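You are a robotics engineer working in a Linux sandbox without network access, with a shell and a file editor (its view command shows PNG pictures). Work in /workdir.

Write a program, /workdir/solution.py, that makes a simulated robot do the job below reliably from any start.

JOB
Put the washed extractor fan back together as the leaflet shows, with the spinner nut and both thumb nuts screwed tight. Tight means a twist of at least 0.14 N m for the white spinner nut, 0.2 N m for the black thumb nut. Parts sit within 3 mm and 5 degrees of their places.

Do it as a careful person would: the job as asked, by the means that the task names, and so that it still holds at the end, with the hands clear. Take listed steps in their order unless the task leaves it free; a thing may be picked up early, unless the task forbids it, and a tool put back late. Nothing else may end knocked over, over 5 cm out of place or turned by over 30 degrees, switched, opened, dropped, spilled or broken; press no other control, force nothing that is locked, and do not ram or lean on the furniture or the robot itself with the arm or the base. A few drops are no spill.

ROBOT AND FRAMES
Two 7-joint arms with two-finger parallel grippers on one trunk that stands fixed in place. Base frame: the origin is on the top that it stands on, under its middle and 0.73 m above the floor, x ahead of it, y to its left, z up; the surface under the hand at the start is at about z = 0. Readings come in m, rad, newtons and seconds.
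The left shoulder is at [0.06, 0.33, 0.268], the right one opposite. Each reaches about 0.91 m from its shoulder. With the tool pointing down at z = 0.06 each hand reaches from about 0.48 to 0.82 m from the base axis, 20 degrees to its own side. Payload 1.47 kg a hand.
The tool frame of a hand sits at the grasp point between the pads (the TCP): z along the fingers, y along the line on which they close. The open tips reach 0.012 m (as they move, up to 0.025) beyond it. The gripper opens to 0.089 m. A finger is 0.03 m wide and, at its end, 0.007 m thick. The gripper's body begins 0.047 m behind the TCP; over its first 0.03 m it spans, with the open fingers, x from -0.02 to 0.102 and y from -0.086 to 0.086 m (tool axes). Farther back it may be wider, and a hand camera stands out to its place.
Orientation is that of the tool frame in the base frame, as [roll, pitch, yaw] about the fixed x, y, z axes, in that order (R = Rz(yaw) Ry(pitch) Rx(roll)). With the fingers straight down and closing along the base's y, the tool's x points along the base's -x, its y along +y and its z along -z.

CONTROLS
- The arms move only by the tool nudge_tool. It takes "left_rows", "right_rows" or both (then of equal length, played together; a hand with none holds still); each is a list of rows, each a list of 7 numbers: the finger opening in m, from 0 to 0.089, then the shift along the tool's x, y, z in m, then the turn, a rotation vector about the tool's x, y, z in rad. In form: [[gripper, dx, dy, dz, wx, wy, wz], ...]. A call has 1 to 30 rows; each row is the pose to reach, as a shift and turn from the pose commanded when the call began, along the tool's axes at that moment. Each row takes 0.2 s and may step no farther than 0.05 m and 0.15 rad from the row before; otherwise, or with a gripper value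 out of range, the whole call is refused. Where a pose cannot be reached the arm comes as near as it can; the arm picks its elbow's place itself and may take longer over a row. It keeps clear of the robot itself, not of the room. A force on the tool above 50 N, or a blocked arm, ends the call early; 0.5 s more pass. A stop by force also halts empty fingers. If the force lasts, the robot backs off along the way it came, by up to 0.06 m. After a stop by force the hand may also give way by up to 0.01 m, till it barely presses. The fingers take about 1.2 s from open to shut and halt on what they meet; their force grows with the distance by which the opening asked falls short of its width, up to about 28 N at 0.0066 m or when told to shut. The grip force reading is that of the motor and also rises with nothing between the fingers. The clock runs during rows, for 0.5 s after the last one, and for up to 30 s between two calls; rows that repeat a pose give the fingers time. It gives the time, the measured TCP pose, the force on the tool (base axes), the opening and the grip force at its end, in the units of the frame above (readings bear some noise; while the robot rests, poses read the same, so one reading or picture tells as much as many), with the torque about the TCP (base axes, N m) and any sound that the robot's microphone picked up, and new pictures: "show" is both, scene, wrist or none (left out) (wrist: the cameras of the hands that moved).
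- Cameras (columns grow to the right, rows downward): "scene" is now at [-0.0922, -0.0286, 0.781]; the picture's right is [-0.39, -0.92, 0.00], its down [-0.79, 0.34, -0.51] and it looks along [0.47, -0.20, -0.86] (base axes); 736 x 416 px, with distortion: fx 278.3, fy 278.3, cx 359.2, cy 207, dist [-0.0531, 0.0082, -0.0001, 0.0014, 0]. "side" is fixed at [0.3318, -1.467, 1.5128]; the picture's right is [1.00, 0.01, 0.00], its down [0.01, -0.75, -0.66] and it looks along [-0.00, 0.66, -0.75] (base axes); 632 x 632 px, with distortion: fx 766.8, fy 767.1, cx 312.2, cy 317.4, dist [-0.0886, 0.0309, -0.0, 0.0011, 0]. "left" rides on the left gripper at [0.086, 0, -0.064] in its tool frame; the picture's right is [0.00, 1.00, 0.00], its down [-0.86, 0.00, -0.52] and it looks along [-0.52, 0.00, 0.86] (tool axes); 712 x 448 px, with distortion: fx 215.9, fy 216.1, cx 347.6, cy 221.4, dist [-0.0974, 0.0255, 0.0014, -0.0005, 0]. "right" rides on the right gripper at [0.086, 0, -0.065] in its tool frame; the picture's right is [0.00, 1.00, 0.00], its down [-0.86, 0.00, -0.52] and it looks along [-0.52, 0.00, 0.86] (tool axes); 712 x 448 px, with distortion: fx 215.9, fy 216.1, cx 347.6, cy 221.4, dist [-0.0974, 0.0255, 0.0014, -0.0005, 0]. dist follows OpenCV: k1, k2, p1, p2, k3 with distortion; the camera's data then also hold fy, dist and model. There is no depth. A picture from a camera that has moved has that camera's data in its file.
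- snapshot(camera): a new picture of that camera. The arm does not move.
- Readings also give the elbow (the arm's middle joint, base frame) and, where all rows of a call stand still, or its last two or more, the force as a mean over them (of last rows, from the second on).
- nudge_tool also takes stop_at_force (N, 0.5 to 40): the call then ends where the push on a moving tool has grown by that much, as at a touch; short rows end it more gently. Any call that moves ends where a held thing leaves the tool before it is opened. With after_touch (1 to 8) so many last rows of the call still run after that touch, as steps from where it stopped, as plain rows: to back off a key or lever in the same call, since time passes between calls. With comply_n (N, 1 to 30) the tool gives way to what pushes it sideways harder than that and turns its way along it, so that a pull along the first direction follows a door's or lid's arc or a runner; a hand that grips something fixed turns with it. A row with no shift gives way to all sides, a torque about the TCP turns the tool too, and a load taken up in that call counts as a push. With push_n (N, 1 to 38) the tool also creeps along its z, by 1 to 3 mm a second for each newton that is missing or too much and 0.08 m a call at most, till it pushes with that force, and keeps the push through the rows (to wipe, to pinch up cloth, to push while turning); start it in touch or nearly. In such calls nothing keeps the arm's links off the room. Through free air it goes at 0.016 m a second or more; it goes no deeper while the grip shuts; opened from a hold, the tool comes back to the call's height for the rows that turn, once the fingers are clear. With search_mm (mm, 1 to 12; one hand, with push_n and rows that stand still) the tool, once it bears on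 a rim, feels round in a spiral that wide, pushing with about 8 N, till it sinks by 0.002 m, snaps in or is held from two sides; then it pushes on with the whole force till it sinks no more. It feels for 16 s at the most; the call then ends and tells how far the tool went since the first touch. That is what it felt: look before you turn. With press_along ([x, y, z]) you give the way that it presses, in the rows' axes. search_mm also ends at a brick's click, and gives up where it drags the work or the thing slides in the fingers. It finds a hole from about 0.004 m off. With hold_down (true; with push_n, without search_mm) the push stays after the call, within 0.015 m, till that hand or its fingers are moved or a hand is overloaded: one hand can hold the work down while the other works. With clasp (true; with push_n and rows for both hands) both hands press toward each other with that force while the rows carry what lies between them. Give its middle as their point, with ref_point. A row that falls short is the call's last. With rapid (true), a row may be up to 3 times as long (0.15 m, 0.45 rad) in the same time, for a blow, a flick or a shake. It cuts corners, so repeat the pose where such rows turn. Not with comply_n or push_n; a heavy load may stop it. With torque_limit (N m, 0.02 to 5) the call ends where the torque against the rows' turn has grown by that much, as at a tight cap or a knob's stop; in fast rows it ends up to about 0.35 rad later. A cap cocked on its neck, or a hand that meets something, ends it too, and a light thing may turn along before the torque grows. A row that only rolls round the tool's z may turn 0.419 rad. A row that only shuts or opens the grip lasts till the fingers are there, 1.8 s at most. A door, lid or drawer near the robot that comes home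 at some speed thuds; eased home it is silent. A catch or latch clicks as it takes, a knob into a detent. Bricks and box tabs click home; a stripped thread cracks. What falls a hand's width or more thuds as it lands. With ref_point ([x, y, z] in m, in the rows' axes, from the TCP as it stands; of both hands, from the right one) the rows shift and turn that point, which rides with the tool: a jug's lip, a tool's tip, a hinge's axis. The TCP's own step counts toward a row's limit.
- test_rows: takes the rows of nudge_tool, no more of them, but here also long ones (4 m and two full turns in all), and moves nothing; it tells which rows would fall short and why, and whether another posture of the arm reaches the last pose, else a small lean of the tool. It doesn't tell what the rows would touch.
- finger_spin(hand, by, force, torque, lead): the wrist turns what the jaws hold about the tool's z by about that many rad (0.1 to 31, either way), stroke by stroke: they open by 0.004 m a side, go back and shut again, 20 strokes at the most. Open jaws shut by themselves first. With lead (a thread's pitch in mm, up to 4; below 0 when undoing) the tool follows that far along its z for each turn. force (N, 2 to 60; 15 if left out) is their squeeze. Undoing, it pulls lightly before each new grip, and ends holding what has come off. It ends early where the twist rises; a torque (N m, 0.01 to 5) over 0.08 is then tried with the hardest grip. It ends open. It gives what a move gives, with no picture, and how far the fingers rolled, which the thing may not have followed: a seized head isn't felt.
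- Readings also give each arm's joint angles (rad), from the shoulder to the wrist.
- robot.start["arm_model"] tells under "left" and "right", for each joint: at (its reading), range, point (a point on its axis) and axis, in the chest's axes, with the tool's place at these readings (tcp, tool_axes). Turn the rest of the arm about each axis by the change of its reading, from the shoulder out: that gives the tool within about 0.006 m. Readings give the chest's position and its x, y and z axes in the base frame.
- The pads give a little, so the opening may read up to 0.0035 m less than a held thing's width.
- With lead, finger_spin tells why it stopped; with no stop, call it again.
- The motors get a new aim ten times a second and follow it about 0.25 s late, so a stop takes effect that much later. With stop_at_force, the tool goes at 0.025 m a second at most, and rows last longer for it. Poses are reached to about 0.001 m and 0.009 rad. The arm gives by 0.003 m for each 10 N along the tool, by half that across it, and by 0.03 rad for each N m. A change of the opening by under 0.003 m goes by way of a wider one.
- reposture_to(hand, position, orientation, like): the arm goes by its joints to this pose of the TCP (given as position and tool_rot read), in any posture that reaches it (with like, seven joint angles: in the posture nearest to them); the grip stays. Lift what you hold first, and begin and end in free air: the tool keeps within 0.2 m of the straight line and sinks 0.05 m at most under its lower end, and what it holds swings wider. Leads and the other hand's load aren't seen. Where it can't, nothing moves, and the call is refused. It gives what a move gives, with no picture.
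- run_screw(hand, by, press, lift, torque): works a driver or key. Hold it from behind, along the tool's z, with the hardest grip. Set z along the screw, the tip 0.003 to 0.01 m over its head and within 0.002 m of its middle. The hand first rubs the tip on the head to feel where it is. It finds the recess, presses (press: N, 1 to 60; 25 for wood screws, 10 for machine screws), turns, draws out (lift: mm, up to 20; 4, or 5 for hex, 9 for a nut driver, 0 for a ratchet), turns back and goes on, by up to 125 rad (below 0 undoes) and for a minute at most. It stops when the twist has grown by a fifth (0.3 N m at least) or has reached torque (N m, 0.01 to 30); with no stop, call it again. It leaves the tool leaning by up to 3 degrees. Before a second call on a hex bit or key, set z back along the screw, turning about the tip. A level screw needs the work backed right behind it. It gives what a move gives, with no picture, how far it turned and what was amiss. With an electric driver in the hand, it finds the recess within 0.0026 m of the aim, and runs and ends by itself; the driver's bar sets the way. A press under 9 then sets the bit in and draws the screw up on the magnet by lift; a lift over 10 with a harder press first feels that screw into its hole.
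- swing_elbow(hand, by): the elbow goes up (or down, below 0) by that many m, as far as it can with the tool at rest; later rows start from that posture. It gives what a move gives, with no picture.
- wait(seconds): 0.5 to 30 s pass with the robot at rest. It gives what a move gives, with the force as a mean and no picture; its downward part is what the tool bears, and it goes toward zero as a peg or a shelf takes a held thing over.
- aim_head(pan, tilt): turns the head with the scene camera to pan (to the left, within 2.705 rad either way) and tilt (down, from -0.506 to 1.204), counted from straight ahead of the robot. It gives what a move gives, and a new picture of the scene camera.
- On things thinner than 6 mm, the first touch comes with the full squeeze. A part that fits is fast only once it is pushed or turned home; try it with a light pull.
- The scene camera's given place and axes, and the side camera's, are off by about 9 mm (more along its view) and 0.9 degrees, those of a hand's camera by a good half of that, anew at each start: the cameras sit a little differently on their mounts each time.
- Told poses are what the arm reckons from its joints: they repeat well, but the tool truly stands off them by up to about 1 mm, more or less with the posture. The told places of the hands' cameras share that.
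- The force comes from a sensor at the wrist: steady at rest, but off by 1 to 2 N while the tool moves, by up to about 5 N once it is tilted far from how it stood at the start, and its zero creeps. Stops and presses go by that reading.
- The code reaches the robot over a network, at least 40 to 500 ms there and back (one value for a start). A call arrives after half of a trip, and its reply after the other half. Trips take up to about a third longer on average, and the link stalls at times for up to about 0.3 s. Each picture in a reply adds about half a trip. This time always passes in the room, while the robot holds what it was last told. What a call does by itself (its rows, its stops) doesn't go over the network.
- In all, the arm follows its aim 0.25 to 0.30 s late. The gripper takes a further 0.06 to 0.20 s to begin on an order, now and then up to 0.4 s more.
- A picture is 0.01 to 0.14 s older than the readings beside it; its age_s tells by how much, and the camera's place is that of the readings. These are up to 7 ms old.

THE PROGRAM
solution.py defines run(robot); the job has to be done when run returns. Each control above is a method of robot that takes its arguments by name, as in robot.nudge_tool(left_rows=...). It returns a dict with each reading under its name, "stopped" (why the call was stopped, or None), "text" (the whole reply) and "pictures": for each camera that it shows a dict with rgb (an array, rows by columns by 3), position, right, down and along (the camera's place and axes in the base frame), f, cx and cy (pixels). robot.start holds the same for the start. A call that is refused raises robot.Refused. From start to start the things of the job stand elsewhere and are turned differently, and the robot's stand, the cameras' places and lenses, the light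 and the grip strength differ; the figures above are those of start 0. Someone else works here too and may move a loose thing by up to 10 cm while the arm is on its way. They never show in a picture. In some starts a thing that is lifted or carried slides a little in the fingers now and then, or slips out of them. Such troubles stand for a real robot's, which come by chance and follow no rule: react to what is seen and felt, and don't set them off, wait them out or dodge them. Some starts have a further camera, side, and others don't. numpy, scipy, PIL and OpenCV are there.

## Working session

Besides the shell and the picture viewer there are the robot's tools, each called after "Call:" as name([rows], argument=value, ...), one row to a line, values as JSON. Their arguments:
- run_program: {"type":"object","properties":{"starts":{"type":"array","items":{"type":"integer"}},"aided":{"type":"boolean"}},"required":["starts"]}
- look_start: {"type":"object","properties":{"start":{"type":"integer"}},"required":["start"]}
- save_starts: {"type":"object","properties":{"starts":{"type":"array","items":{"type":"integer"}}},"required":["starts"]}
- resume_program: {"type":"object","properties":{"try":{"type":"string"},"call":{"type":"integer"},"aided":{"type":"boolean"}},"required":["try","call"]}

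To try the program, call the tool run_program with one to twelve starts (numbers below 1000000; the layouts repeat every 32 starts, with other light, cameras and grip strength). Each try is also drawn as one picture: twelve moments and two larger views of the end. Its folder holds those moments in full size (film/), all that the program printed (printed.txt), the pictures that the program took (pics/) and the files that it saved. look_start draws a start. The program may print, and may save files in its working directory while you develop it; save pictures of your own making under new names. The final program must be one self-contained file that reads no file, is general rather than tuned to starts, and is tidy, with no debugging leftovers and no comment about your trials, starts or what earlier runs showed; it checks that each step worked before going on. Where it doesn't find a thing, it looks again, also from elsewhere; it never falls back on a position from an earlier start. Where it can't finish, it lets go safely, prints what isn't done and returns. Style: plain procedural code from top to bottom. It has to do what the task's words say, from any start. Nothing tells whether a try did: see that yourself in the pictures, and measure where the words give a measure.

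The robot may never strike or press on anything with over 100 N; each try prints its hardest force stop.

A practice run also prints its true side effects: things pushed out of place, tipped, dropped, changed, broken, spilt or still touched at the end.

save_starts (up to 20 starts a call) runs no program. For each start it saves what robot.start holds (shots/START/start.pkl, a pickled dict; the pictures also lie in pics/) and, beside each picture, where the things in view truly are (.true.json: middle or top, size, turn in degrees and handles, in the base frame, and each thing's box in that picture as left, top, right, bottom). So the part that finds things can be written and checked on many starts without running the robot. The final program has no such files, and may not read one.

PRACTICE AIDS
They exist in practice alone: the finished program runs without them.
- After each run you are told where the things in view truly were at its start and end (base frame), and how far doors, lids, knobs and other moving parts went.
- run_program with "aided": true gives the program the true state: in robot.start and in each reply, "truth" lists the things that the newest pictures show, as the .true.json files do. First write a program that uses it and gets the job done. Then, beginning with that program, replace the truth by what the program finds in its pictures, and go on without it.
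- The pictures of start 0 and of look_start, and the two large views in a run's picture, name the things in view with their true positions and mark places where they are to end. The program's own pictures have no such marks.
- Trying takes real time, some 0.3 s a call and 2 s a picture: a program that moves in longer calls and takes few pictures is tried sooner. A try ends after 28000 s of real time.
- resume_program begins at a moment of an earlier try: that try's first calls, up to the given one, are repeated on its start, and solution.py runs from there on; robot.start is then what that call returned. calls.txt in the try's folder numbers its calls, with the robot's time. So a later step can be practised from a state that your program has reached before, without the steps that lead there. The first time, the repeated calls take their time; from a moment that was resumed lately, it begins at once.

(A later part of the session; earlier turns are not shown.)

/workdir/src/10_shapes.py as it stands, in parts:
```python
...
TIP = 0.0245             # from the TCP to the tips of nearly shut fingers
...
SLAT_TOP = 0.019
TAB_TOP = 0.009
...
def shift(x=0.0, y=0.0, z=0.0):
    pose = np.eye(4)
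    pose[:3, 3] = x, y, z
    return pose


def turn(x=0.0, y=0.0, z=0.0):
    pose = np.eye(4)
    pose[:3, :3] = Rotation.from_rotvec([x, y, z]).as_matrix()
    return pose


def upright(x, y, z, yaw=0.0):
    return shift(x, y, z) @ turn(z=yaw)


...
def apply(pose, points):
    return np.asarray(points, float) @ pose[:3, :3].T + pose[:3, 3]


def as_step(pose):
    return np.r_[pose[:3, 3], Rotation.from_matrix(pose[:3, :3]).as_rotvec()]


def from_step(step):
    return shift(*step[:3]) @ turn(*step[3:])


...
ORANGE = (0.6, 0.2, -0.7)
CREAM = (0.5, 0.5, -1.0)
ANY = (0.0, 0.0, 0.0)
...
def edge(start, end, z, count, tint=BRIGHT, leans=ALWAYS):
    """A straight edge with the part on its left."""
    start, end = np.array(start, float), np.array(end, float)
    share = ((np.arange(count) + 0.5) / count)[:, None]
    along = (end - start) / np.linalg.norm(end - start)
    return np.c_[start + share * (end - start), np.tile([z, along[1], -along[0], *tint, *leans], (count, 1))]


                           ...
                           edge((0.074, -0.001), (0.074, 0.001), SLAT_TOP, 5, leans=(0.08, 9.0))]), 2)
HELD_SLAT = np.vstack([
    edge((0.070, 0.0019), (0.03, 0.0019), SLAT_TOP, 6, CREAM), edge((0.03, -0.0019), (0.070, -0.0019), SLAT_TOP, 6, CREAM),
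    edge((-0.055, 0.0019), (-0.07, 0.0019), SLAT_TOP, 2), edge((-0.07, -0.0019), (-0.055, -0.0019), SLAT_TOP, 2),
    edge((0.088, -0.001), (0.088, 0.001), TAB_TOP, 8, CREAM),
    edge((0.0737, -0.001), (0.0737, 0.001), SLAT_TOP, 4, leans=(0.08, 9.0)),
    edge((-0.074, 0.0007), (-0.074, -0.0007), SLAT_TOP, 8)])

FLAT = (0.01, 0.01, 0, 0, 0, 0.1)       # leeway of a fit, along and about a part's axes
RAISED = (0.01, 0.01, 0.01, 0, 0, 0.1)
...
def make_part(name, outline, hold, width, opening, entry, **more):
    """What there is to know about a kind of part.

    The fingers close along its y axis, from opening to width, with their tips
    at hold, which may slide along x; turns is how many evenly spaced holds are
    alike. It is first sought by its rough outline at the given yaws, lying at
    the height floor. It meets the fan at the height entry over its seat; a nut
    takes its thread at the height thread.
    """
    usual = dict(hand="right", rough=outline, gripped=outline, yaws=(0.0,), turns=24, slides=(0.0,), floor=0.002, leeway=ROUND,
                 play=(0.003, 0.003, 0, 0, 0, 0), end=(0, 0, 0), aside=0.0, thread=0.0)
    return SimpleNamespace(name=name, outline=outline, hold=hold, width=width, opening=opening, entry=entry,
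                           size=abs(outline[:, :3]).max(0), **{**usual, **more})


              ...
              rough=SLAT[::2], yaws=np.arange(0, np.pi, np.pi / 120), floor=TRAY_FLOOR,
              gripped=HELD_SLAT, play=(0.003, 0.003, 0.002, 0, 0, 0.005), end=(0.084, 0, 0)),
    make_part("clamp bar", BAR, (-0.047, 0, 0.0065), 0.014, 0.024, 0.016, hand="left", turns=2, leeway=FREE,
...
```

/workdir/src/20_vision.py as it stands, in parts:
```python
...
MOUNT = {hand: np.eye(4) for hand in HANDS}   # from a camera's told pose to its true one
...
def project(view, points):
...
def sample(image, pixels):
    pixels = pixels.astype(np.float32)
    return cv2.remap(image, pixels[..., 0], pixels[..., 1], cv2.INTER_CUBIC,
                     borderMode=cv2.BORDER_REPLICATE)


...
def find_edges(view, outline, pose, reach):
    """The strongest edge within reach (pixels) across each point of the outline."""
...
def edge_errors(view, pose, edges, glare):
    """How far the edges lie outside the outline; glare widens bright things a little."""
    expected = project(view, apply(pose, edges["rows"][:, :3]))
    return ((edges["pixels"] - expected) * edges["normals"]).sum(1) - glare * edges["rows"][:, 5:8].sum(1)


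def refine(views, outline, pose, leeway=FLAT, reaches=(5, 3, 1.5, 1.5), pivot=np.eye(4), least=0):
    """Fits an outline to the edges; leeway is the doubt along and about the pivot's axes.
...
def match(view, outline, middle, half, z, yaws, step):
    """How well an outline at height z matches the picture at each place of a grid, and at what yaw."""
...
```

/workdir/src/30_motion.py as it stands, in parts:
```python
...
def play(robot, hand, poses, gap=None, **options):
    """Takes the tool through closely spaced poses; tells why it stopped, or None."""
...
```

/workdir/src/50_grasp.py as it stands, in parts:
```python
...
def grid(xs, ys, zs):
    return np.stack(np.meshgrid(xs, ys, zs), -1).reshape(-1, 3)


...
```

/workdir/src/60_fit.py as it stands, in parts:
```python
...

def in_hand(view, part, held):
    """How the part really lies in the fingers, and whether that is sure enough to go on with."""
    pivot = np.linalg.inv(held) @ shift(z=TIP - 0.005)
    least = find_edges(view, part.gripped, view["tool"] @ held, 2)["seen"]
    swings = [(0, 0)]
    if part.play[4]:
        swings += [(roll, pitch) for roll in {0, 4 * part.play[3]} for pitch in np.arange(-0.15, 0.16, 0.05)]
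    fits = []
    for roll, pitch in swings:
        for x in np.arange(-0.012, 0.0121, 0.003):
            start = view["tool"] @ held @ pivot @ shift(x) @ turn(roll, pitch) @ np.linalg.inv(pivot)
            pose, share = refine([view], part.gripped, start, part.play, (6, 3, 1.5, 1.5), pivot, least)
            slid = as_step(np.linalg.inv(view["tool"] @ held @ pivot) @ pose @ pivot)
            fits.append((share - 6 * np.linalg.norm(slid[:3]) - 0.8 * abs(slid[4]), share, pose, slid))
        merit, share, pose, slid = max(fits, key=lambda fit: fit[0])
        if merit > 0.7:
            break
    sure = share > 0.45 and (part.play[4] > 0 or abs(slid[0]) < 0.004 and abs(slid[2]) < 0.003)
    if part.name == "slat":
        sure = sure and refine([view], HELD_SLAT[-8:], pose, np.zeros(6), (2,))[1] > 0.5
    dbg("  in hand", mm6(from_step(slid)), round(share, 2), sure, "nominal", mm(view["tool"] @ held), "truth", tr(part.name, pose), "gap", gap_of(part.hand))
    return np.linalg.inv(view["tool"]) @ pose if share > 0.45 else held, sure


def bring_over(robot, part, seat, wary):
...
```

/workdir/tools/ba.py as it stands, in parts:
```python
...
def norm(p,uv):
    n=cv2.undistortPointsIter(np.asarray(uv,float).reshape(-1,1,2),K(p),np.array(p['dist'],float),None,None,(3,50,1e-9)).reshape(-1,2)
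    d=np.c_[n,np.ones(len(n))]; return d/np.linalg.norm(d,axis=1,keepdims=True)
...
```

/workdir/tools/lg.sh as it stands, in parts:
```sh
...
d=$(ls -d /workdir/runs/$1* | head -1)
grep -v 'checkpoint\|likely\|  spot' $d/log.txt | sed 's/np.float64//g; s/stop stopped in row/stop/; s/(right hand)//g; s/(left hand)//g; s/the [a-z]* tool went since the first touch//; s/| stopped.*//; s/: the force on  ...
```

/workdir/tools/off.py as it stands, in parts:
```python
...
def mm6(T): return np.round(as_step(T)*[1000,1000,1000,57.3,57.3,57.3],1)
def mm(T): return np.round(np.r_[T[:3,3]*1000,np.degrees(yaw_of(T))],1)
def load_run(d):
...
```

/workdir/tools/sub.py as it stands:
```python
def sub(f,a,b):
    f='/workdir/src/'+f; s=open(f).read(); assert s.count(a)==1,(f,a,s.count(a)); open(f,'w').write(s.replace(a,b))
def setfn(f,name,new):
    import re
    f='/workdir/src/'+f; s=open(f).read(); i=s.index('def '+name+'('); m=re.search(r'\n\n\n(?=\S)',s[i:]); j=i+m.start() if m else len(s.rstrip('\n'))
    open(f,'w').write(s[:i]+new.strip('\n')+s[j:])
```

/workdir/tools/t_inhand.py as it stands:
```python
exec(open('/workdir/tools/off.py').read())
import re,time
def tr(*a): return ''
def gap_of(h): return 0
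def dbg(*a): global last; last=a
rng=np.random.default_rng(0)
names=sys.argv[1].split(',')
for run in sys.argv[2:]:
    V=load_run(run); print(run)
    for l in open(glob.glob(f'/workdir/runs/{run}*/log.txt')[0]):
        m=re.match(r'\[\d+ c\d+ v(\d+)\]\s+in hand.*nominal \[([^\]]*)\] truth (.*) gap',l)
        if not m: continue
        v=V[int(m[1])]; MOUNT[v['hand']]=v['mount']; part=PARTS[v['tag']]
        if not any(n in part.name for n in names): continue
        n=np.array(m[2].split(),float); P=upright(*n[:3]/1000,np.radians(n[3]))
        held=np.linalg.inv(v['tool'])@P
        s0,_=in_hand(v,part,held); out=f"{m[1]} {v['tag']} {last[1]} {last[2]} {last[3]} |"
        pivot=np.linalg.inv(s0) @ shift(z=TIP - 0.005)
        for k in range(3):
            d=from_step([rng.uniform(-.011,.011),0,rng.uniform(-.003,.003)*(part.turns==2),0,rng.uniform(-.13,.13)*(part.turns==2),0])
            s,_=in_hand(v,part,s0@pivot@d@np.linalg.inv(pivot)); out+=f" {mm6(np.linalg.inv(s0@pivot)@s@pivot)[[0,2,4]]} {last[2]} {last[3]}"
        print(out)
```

View /workdir/v/a.png

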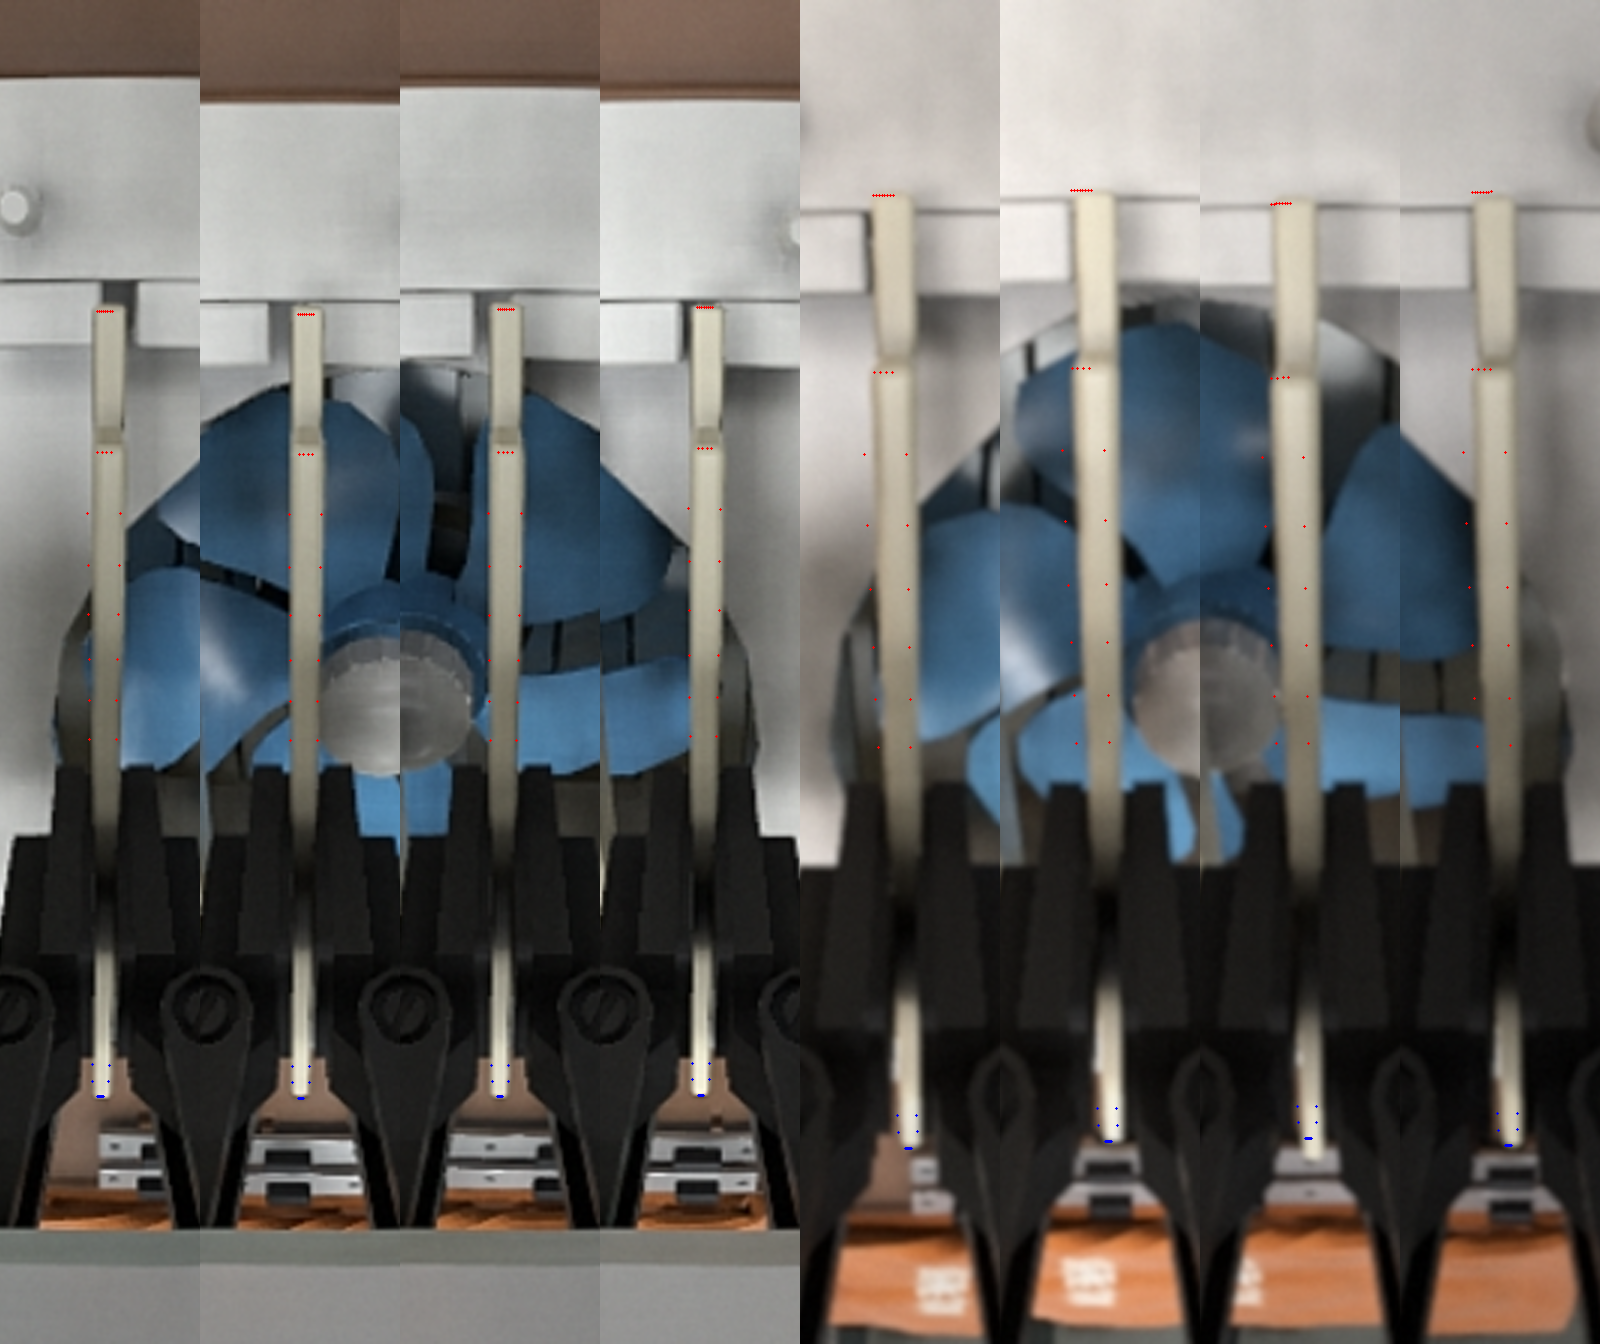

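```bash
cd /workdir && cat > /tmp/e.py <<'E'
exec(open('/workdir/tools/sub.py').read())
sub('10_shapes.py','gripped=HELD_SLAT, play=(0.003, 0.003, 0.002, 0, 0, 0.005)','gripped=HELD_SLAT, play=(0.003, 0.003, 0, 0, 0.02, 0.005)')
sub('10_shapes.py','''    edge((0.070, 0.0019), (0.03, 0.0019), SLAT_TOP, 6, CREAM), edge((0.03, -0.0019), (0.070, -0.0019), SLAT_TOP, 6, CREAM),
    edge((-0.055, 0.0019), (-0.07, 0.0019), SLAT_TOP, 2), edge((-0.07, -0.0019), (-0.055, -0.0019), SLAT_TOP, 2),
''','''    edge((0.070, 0.002), (0.03, 0.002), SLAT_TOP, 6, CREAM), edge((0.03, -0.002), (0.070, -0.002), SLAT_TOP, 6, CREAM),
    edge((-0.05, 0.002), (-0.066, 0.002), SLAT_TOP, 2), edge((-0.066, -0.002), (-0.05, -0.002), SLAT_TOP, 2),
''')
setfn('60_fit.py','in_hand','''
def in_hand(view, part, held):
    """How the part really lies in the fingers, and whether that is sure enough to go on with."""
    if part.name == "slat":
        view = {**view, "gap": 0.012}   # its far end shows between the fingers
    pivot = np.linalg.inv(held) @ shift(z=TIP - 0.005)
    least = find_edges(view, part.gripped, view["tool"] @ held, 2)["seen"]
    swings = [(0, 0)]
    if part.play[4]:
        swings += [(roll, pitch) for roll in {0, 4 * part.play[3]} for pitch in np.arange(-0.15, 0.16, 0.05)]
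    fits = []
    for roll, pitch in swings:
        for x in np.arange(-0.012, 0.0121, 0.003):
            start = view["tool"] @ held @ pivot @ shift(x) @ turn(roll, pitch) @ np.linalg.inv(pivot)
            pose, share = refine([view], part.gripped, start, part.play, (6, 3, 1.5, 1.5), pivot, least)
            slid = as_step(np.linalg.inv(view["tool"] @ held @ pivot) @ pose @ pivot)
            fits.append((share - 6 * np.linalg.norm(slid[:3]) - 0.8 * abs(slid[4]), share, pose, slid))
        merit, share, pose, slid = max(fits, key=lambda fit: fit[0])
        if merit > 0.8:
            break
    sure = share > 0.45 and (part.name != "slat" or abs(slid[4]) < 0.03)
    dbg("  in hand", mm6(from_step(slid)), round(share, 2), sure, "nominal", mm(view["tool"] @ held), "truth", tr(part.name, pose), "gap", gap_of(part.hand))
    return np.linalg.inv(view["tool"]) @ pose if share > 0.45 else held, sure
''')
E
python3 /tmp/e.py; time python3 tools/t_inhand.py slat,trap 026_start4 027_start12 027_start19 027_start1
```

```text
026_start4
6 oil trap [-2.7 -0.4  0.   0.   0.3  0.1] 0.91 True | [ 1.6 -1.6 -5. ] 0.88 True [-0.1  0.1  0. ] 0.97 True [-0.1  0.1  0.1] 0.88 True
7 oil trap [ 0.   0.   0.2 -0.   0.7  0.1] 0.97 True | [ 1.6 -1.5 -5. ] 0.84 True [ 0. -0. -0.] 0.89 True [-0.   0.1  0.1] 0.97 True
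8 oil trap [-0.1 -0.  -0.1  0.   0.9 -0.1] 0.97 True | [ 1.5 -1.5 -5.1] 0.97 True [-0.   0.1  0.1] 0.97 True [0. 0. 0.] 0.94 True
9 oil trap [-0.2 -0.2  0.5  0.   0.7  0.1] 0.97 True | [-0.1  0.2  0.1] 0.84 True [ 1.6 -1.5 -5.1] 0.91 True [-0.   0.1  0. ] 0.91 True
27 slat [ 0.7  0.5 -0.  -0.  -0.6  0.1] 0.94 True | [-0.   2.3 -2. ] 0.78 False [-0.   0.3 -0.2] 0.86 False [ 0.  -3.1 -1.6] 0.94 True
31 slat [ 0.1  0.5 -0.  -0.  -0.1  0.2] 1.0 True | [ 0.  -1.6  1.3] 1.0 True [-0.1  1.2 -0.9] 0.86 False [-0.1  2.9 -2.3] 0.83 False
35 slat [ 1.1  0.1 -0.   0.   0.2  0. ] 0.97 True | [ 0.1 -2.   1.5] 0.86 False [ 0.4 -4.4 -6.5] 0.84 True [ 0.1 -1.   0.8] 0.86 False
39 slat [ 0.1  0.4  0.   0.  -0.5  0.1] 0.89 True | [ 0.1 -1.2  0.9] 1.0 True [-0.1  2.5 -2.1] 0.78 True [ 0.  -0.6  0.5] 0.92 False
43 slat [ 0.7  0.  -0.  -0.  -0.4  0.1] 0.94 True | [-0.   1.5 -1.3] 0.81 True [ 0.1 -0.6  0.4] 0.94 False [ 0.2 -0.7  0.4] 0.94 False
47 slat [ 0.7  0.5 -0.   0.  -0.1  0.1] 1.0 True | [-0.   0.2 -0.1] 1.0 False [-0.   0.7 -0.6] 0.89 False [ 0.2 -2.   1.6] 0.89 False
51 slat [ 0.3  0.1 -0.   0.   0.   0.1] 0.94 True | [ 0.4  2.9 -8. ] 0.88 True [0.3 3.4 3.8] 0.72 False [-0.1  1.7 -1.4] 0.83 False
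027_start12
56 oil trap [ 0.3 -1.9 -0.9 -0.1 -1.4  1.1] 0.72 True | [ 1.  -0.8 -3.2] 0.69 True [ 0. -0. -0.] 0.72 True [ 0.1 -0.1 -0. ] 0.69 True
74 slat [0.3 0.7 0.  0.  0.2 0.1] 0.67 True | [-9.6  1.4  1.9] 0.61 True [-8.6  0.9  2. ] 0.61 False [-0.2  0.8 -0.6] 0.64 False
78 slat [-0.   0.5 -0.6 -0.   0.5  0.1] 0.72 True | [-0.5  2.8 -2.1] 0.64 False [ 1.1 -1.5  0.9] 0.78 False [ 0.9 -0.9  0.5] 0.78 False
82 slat [ 0.2  1.2 -0.   0.  -0.   0.1] 0.67 True | [ 7.8 -2.2 -0.7] 0.73 False [ 0.1 -0.3  0.2] 0.74 True [ 0.6 -1.7  1.2] 0.76 False
86 slat [-0.1  0.8  0.   0.   0.5  0.1] 0.83 True | [ 0.4  1.7 -1.6] 0.72 False [-0.2 -0.8  0.8] 0.81 True [ 0.5  2.  -1.9] 0.81 False
93 slat [-13.    1.2  -3.8  -0.    1.4   0.2] 0.58 True | [-4.9  2.7 -0.7] 0.6 False [ 4.1 -0.   0.9] 0.64 False [-3.   0.6  0.3] 0.59 False
97 slat [0.2 0.6 0.  0.  0.  0. ] 0.69 True | [ 0.8 -2.1  1.5] 0.75 True [ 0.9 -2.5  1.8] 0.75 False [ 0.2 -0.5  0.3] 0.72 True
102 slat [-0.1  0.9  0.3  0.  -0.1  0. ] 0.58 True | [-18.8   2.9   3.6] 0.53 True [ 0.6 -1.7  1.2] 0.61 False [ 0.1 -0.3  0.3] 0.58 False
027_start19
31 oil trap [-0.7  0.2 -0.5  0.  -0.7  0.4] 0.79 True | [-0.2  1.1 -2.4] 0.79 True [ 0.3 -0.3 -0.2] 0.79 True [ 0.3 -0.4 -0.2] 0.79 True
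027_start1Traceback (most recent call last):
  File "/workdir/tools/t_inhand.py", line 13, in <module>
    v=V[int(m[1])]; MOUNT[v['hand']]=v['mount']; part=PARTS[v['tag']]
      ~^^^^^^^^^^^
IndexError: list index out of range

real	2m2.799s
user	2m2.227s
sys	0m0.648s
```

```bash
cd /workdir && cat > /tmp/t1.py <<'E'
exec(open('/workdir/tools/off.py').read())
import re
import matplotlib; matplotlib.use('Agg')
E
python3 /tmp/t1.py; cat > /tmp/t1.py <<'E'
exec(open('/workdir/tools/off.py').read())
import re
for run in ('026_start4','027_start12'):
    V=load_run(run)
    k=0
    for l in open(glob.glob(f'/workdir/runs/{run}*/log.txt')[0]):
        m=re.match(r'\[\d+ c\d+ v(\d+)\]\s+in hand.*nominal \[([^\]]*)\] truth (.*) gap',l)
        if not m: continue
        v=V[int(m[1])]
        if v['tag']!='slat': continue
        k+=1
        if k not in (1,5,7): continue
        MOUNT[v['hand']]=v['mount']; v=dict(v,gap=.012)
        n=np.array(m[2].split(),float); P=upright(*n[:3]/1000,np.radians(n[3]))
        P,s=refine([v],HELD_SLAT,P,(0.003,0.003,0,0,0,0.005))
        e=find_edges(v,HELD_SLAT,P,3)
        er=edge_errors(v,P,e,0)
        print(run,m[1],v['lens'][0],s,len(er),[ (int(r[0]*1000),round(x,1)) for r,x in zip(e['rows'],er)])
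        xs=np.arange(.080,.096,.001)
        c=sample(v['image'],project(v,apply(P,np.c_[xs,0*xs,0*xs+TAB_TOP]))[None])[0]
        print(np.round(c).astype(int).T)
E
python3 /tmp/t1.py | sed 's/np.float64//g'
```

```text
026_start4 27 215.9 0.8888888888888888 34 [(66, (-0.1)), (60, (-0.0)), (53, (0.3)), (46, (0.1)), (40, (-0.5)), (33, (-0.0)), (40, (-0.2)), (46, (-0.2)), (53, (0.2)), (60, (0.1)), (-54, (0.2)), (-62, (0.2)), (-62, (-0.9)), (-54, (-0.9)), (88, (0.1)), (88, (0.1)), (88, (0.0)), (88, (-0.0)), (88, (0.0)), (88, (0.2)), (88, (0.2)), (88, (0.0)), (73, (0.1)), (73, (0.2)), (73, (0.3)), (73, (0.3)), (-74, (0.9)), (-74, (0.9)), (-74, (0.9)), (-74, (0.9)), (-74, (0.9)), (-74, (0.9)), (-74, (0.9)), (-74, (0.9))]
[[178 179 180 180 182 183 185 183 112  67  62 179 187 183 180 178]
 [175 176 177 177 178 180 182 180 109  67  62 180 187 184 181 179]
 [158 159 161 160 162 164 165 161  99  67  62 178 185 182 179 176]]
026_start4 43 215.9 0.8888888888888888 34 [(66, (0.1)), (60, (0.1)), (53, (0.4)), (46, (0.5)), (40, (-0.1)), (33, (-0.2)), (33, (-0.2)), (40, (-0.2)), (46, (0.3)), (53, (0.1)), (60, (0.1)), (66, (0.2)), (-54, (0.3)), (-62, (0.2)), (-62, (-0.7)), (-54, (-1.1)), (88, (0.3)), (88, (0.3)), (88, (-0.0)), (88, (-0.0)), (88, (0.1)), (88, (0.1)), (73, (0.2)), (73, (0.2)), (73, (0.2)), (73, (0.5)), (-74, (0.6)), (-74, (0.7)), (-74, (0.7)), (-74, (0.7)), (-74, (0.7)), (-74, (0.6)), (-74, (0.6)), (-74, (0.6))]
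[[185 186 187 189 190 191 191 191 136 102 189 190 192 193 191 187]
 [183 183 184 186 187 188 189 188 134 104 191 191 194 196 194 189]
 [166 167 167 169 169 170 172 170 124 102 188 188 191 193 191 186]]
026_start4 51 215.9 0.9722222222222222 35 [(66, (-0.1)), (60, (-0.1)), (53, (0.1)), (46, (0.1)), (40, (0.1)), (33, (-0.1)), (40, (-0.6)), (46, (-0.3)), (53, (0.7)), (60, (0.4)), (66, (-0.1)), (-54, (-0.1)), (-62, (-0.1)), (-62, (-0.5)), (-54, (0.3)), (88, (-0.1)), (88, (-0.1)), (88, (-0.1)), (88, (-0.0)), (88, (0.1)), (88, (0.1)), (88, (0.0)), (88, (0.0)), (73, (-0.3)), (73, (0.1)), (73, (-0.0)), (73, (0.3)), (-74, (-0.1)), (-74, (-0.1)), (-74, (-0.0)), (-74, (-0.0)), (-74, (-0.0)), (-74, (-0.0)), (-74, (-0.1)), (-74, (-0.1))]
[[208 208 207 210 211 213 214 215 127 183 201 209 211 211 210 209]
 [205 205 204 205 207 210 211 212 125 185 203 211 212 213 212 210]
 [186 186 185 186 188 190 192 193 113 182 199 207 209 210 209 206]]
027_start12 74 215.9 0.6944444444444444 26 [(60, (0.0)), (53, (0.6)), (46, (0.3)), (40, (-0.6)), (33, (0.7)), (33, (-0.3)), (40, (-0.1)), (46, (0.3)), (53, (0.3)), (60, (1.1)), (-54, (0.1)), (-62, (0.0)), (-62, (0.1)), (-54, (0.2)), (73, (-0.1)), (73, (0.4)), (73, (-0.4)), (73, (-0.5)), (-74, (-0.4)), (-74, (-0.3)), (-74, (-0.2)), (-74, (-0.2)), (-74, (-0.2)), (-74, (-0.2)), (-74, (-0.2)), (-74, (-0.2))]
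[[211 210 210 212 214 213 215 215 201 210 212 211 209 207 200 200]
 [202 201 201 202 204 203 206 206 192 204 206 205 202 200 194 194]
 [182 181 181 181 183 182 184 184 178 199 201 199 196 194 188 188]]
027_start12 93 215.9 0.3611111111111111 19 [(66, (1.9)), (60, (2.4)), (53, (1.4)), (46, (1.0)), (33, (0.5)), (33, (-0.0)), (40, (-0.0)), (46, (1.0)), (53, (0.0)), (60, (1.2)), (66, (0.2)), (-54, (0.5)), (-62, (0.1)), (-62, (0.4)), (-54, (0.2)), (73, (-0.0)), (73, (0.1)), (73, (0.2)), (73, (0.2))]
[[215 217 216 216 217 218 217 217 210 203 213 215 213 208 206 202]
 [207 209 208 208 208 209 209 209 202 198 209 211 209 205 202 198]
 [188 189 188 188 188 188 188 187 181 189 205 207 204 200 197 194]]
027_start12 102 215.9 0.5555555555555556 22 [(66, (-0.9)), (60, (0.3)), (53, (0.1)), (46, (0.2)), (33, (-0.5)), (53, (1.0)), (-54, (-0.0)), (-62, (0.1)), (-62, (0.0)), (-54, (0.0)), (73, (0.0)), (73, (0.0)), (73, (-0.2)), (73, (-0.8)), (-74, (-0.2)), (-74, (-0.2)), (-74, (-0.2)), (-74, (-0.2)), (-74, (-0.1)), (-74, (-0.1)), (-74, (-0.1)), (-74, (-0.1))]
[[200 201 201 200 201 200 201 198 190 195 193 194 192 192 188 188]
 [192 194 194 194 193 192 194 191 185 191 191 191 189 188 185 185]
 [174 175 175 175 174 173 174 172 178 187 186 187 185 184 181 181]]Traceback (most recent call last):
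  File "/tmp/t1.py", line 3, in <module>
    import matplotlib; matplotlib.use('Agg')
    ^^^^^^^^^^^^^^^^^
ModuleNotFoundError: No module named 'matplotlib'
```

```bash
cd /workdir && cat > /tmp/e.py <<'E'
exec(open('/workdir/tools/sub.py').read())
s=open('/workdir/src/10_shapes.py').read()
i=s.index('HELD_SLAT = '); j=s.index('FLAT = (')
s=s[:i]+'''SLAT_SIDES = np.vstack([edge((0.060, 0.002), (0.025, 0.002), SLAT_TOP, 12, CREAM),
                        edge((0.025, -0.002), (0.060, -0.002), SLAT_TOP, 12, CREAM),
                        edge((-0.04, 0.002), (-0.06, 0.002), SLAT_TOP, 4), edge((-0.06, -0.002), (-0.04, -0.002), SLAT_TOP, 4)])
SLAT_FAR_END = edge((-0.074, 0.0007), (-0.074, -0.0007), SLAT_TOP, 4, ANY)

'''+s[j:]
s=s.replace('CREAM = (0.5, 0.5, -1.0)','CREAM = (1.0, 1.0, -2.0)')
s=s.replace('gripped=HELD_SLAT, play=(0.003, 0.003, 0, 0, 0.02, 0.005), ','').replace(' gripped=outline,','')
open('/workdir/src/10_shapes.py','w').write(s)
setfn('60_fit.py','in_hand','''
def slat_in_hand(view, held):
    """How a slat lies in the fingers, by where its cream colour ends, and whether its far end agrees."""
    view = {**view, "gap": 0.012}   # the far end shows between the fingers
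    pose, share = refine([view], SLAT_SIDES, view["tool"] @ held, (0, 0.003, 0, 0, 0, 0.003), (6, 3, 2))
    xs = np.arange(0.068, 0.108, 0.00025)
    colours = sample(view["image"], project(view, apply(pose, grid(xs, [-0.001, 0, 0.001], [TAB_TOP])))[None])
    colours = colours.reshape(3, -1, 3).mean(0)
    steps = np.convolve(colours @ CREAM / (colours.mean(1) + 60), np.repeat([-1, 1], 14), "valid") / 14
    slide = xs[steps.argmax() + 14] - 0.088
    pose = pose @ shift(slide)
    far = find_edges(view, SLAT_FAR_END, pose, 4)
    level = len(far["rows"]) > 1 and abs(np.median(edge_errors(view, pose, far, 0))) < 2.5
    dbg("  in hand", mm6(np.linalg.inv(view["tool"] @ held) @ pose), round(share, 2), level, "step", round(steps.max(), 3), np.round(edge_errors(view, pose, far, 0), 1), "nominal", mm(view["tool"] @ held), "truth", tr("slat", pose), "gap", gap_of("right"))
    return np.linalg.inv(view["tool"]) @ pose, level


def in_hand(view, part, held):
    """How the part really lies in the fingers, and whether that is sure enough to go on with."""
    if part.name == "slat":
        return slat_in_hand(view, held)
    pivot = np.linalg.inv(held) @ shift(z=TIP - 0.005)
    least = find_edges(view, part.outline, view["tool"] @ held, 2)["seen"]
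    swings = [(0, 0)]
    if part.play[4]:
        swings += [(roll, pitch) for roll in {0, 4 * part.play[3]} for pitch in np.arange(-0.15, 0.16, 0.05)]
    fits = []
    for roll, pitch in swings:
        for x in np.arange(-0.012, 0.0121, 0.003):
            start = view["tool"] @ held @ pivot @ shift(x) @ turn(roll, pitch) @ np.linalg.inv(pivot)
            pose, share = refine([view], part.outline, start, part.play, (6, 3, 1.5, 1.5), pivot, least)
            slid = as_step(np.linalg.inv(view["tool"] @ held @ pivot) @ pose @ pivot)
            fits.append((share - 6 * np.linalg.norm(slid[:3]) - 0.8 * abs(slid[4]), share, pose, slid))
        merit, share, pose, slid = max(fits, key=lambda fit: fit[0])
        if merit > 0.7 and np.linalg.norm(slid[:3]) < 0.003 and abs(slid[4]) < 0.03:
            break
    dbg("  in hand", mm6(from_step(slid)), round(share, 2), share > 0.45, "nominal", mm(view["tool"] @ held), "truth", tr(part.name, pose), "gap", gap_of(part.hand))
    return (np.linalg.inv(view["tool"]) @ pose, True) if share > 0.45 else (held, False)
''')
E
python3 /tmp/e.py; sed -i 's/{last\[3\]} |"/{last[3]} {last[4:7] if part.name=="slat" else str()} |"/' tools/t_inhand.py; sed -i 's/if part.name=="slat" else/if part.name==SL else/; s/^rng=/SL="slat"\nrng=/' tools/t_inhand.py; time python3 tools/t_inhand.py slat,trap 026_start4 027_start12 027_start19 | sed 's/np.float64//g'
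```

```text
026_start4
6 oil trap [-2.7 -0.4  0.   0.   0.3  0.1] 0.91 True  | [ 1.6 -1.6 -5. ] 0.88 True [-0.1  0.1  0.1] 0.97 True [-0.1  0.1  0.1] 0.88 True
7 oil trap [ 0.   0.   0.2 -0.   0.7  0.1] 0.97 True  | [ 1.6 -1.5 -5. ] 0.84 True [ 0. -0. -0.] 0.89 True [-0.1  0.1  0.1] 0.97 True
8 oil trap [-0.1 -0.  -0.1  0.   0.9 -0.1] 0.97 True  | [ 1.6 -1.5 -5.1] 1.0 True [-0.   0.1  0.1] 0.97 True [-0.   0.1  0. ] 0.94 True
9 oil trap [-0.2 -0.2  0.5  0.   0.7  0.1] 0.97 True  | [-0.1  0.2  0.1] 0.84 True [ 1.6 -1.5 -5.1] 0.91 True [ 1.6 -1.5 -5.1] 0.91 True
27 slat [ 1.  -0.5  0.   0.  -0.  -0.2] 1.0 True ('step', (0.134), array([1., 1., 1., 1.])) | [0.9 2.2 6.5] 0.88 False [ 0.1  0.6 -2.7] 0.97 False [ 0.1 -1.  -1.6] 1.0 False
31 slat [ 0.2 -0.6  0.  -0.  -0.  -0.1] 0.88 True ('step', (0.135), array([0.1, 0.2, 0.2, 0.2])) | [ 0.3 -1.4  1.8] 0.97 True [0.6 1.3 4.3] 0.91 False [ 0.5  3.  -6.6] 0.72 True
35 slat [ 1.2 -0.1  0.   0.  -0.  -0. ] 0.94 True ('step', (0.127), array([-0.3, -0.2, -0.3, -0.3])) | [ 0.1 -2.  -0.7] 0.97 False [ 0.3 -2.4 -6.7] 0.88 False [ 0.4 -1.5 -6.1] 0.88 True
39 slat [ 0.2 -0.4  0.   0.  -0.   0. ] 0.91 True ('step', (0.142), array([1. , 1. , 0.9, 0.9])) | [ 0.3 -1.1  2.6] 0.88 False [ 0.1  2.9 -2. ] 0.84 True [ 1.  -0.3  6.4] 0.81 False
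43 slat [ 1.   0.1  0.  -0.   0.  -0.2] 1.0 True ('step', (0.132), array([0.8, 0.9, 0.9, 0.9])) | [-0.1  2.7 -0. ] 1.0 False [1.1 0.4 7.4] 0.94 False [0.4 0.4 3.8] 0.91 False
47 slat [ 1.  -0.5  0.   0.  -0.  -0. ] 0.94 True ('step', (0.135), array([0.4, 0.4, 0.4, 0.4])) | [0.4 0.1 4.3] 0.91 False [0.1 1.3 3.1] 0.91 False [ 0.3 -1.8  3.4] 0.88 False
51 slat [ 0.5 -0.1  0.  -0.  -0.  -0.1] 0.88 True ('step', (0.135), array([0.1, 0.1, 0.1, 0.1])) | [ 0.5  1.7 -7.2] 0.66 False [0.8 3.7 6.8] 0.94 False [0.7 2.  5.8] 0.88 False
027_start12
56 oil trap [ 0.3 -1.9 -0.9 -0.1 -1.4  1.1] 0.72 True  | [ 1.  -0.8 -3.2] 0.69 True [ 0. -0. -0.] 0.72 True [ 0.1 -0.1 -0. ] 0.69 True
74 slat [ 0.5 -0.7  0.  -0.   0.  -0.2] 0.78 True ('step', (0.13), array([-0.2, -0.2, -0.1, -0.1])) | [-0.1  1.1  1.7] 0.91 False [ 2.3  3.  -7.2] 0.44 False [-0.3  0.7  6.4] 0.88 False
78 slat [ 0.2 -0.4  0.  -0.  -0.  -0.1] 0.94 True ('step', (0.135), array([0.2, 0.3, 0.3, 0.3])) | [ 1.9  3.3 -6.5] 0.56 False [-0.2 -0.8  6.9] 0.75 False [ 0.6 -1.5 -3.8] 0.91 False
82 slat [ 0.  -1.2  0.  -0.   0.  -0.1] 0.89 True ('step', (0.132), array([-0.1, -0.1, -0. , -0.1])) | [ 1.1 -2.4 -5.6] 0.64 True [0.1 0.4 0.8] 0.89 True [ 0.8  0.1 -3.2] 0.46 True
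86 slat [ 0.2 -0.7  0.   0.  -0.  -0.1] 0.97 True ('step', (0.138), array([-0.8, -0.7, -0.7, -0.7])) | [-0.2  1.9  1.9] 0.94 False [-0.1 -0.7  0.8] 0.94 True [ 1.3  2.  -5.3] 0.66 False
93 slat [ 0.7 -1.1  0.  -0.   0.  -0.3] 0.69 False ('step', (0.133), array([], dtype=float64)) | [ 1.9  2.9 -6.8] 0.56 True [-0.6  0.2  4.9] 0.75 True [ 1.6  0.5 -6.3] 0.5 True
97 slat [ 0.2 -0.6  0.   0.   0.  -0.1] 0.91 True ('step', (0.138), array([-0., -0.,  0.,  0.])) | [-0.4 -1.2  3. ] 0.84 False [-0.7 -1.3  5.4] 0.81 False [ 0.1 -0.5 -1. ] 0.97 False
102 slat [ 0.  -0.9  0.  -0.  -0.  -0.1] 0.81 True ('step', (0.13), array([-0.2, -0.2, -0.1, -0.1])) | [-0.2  2.9  4.1] 0.78 False [-0.7 -1.7  5.4] 0.69 False [ 0.4 -0.3 -2.3] 0.78 True
027_start19
31 oil trap [-0.6  0.1 -0.7 -0.  -0.8  0.4] 0.79 True  | [ 0.3 -0.4 -0.3] 0.79 True [ 0.1 -0.1 -0. ] 0.79 True [ 0.1 -0.1 -0.1] 0.79 True
real	0m58.257s
user	0m57.175s
sys	0m0.646s
```

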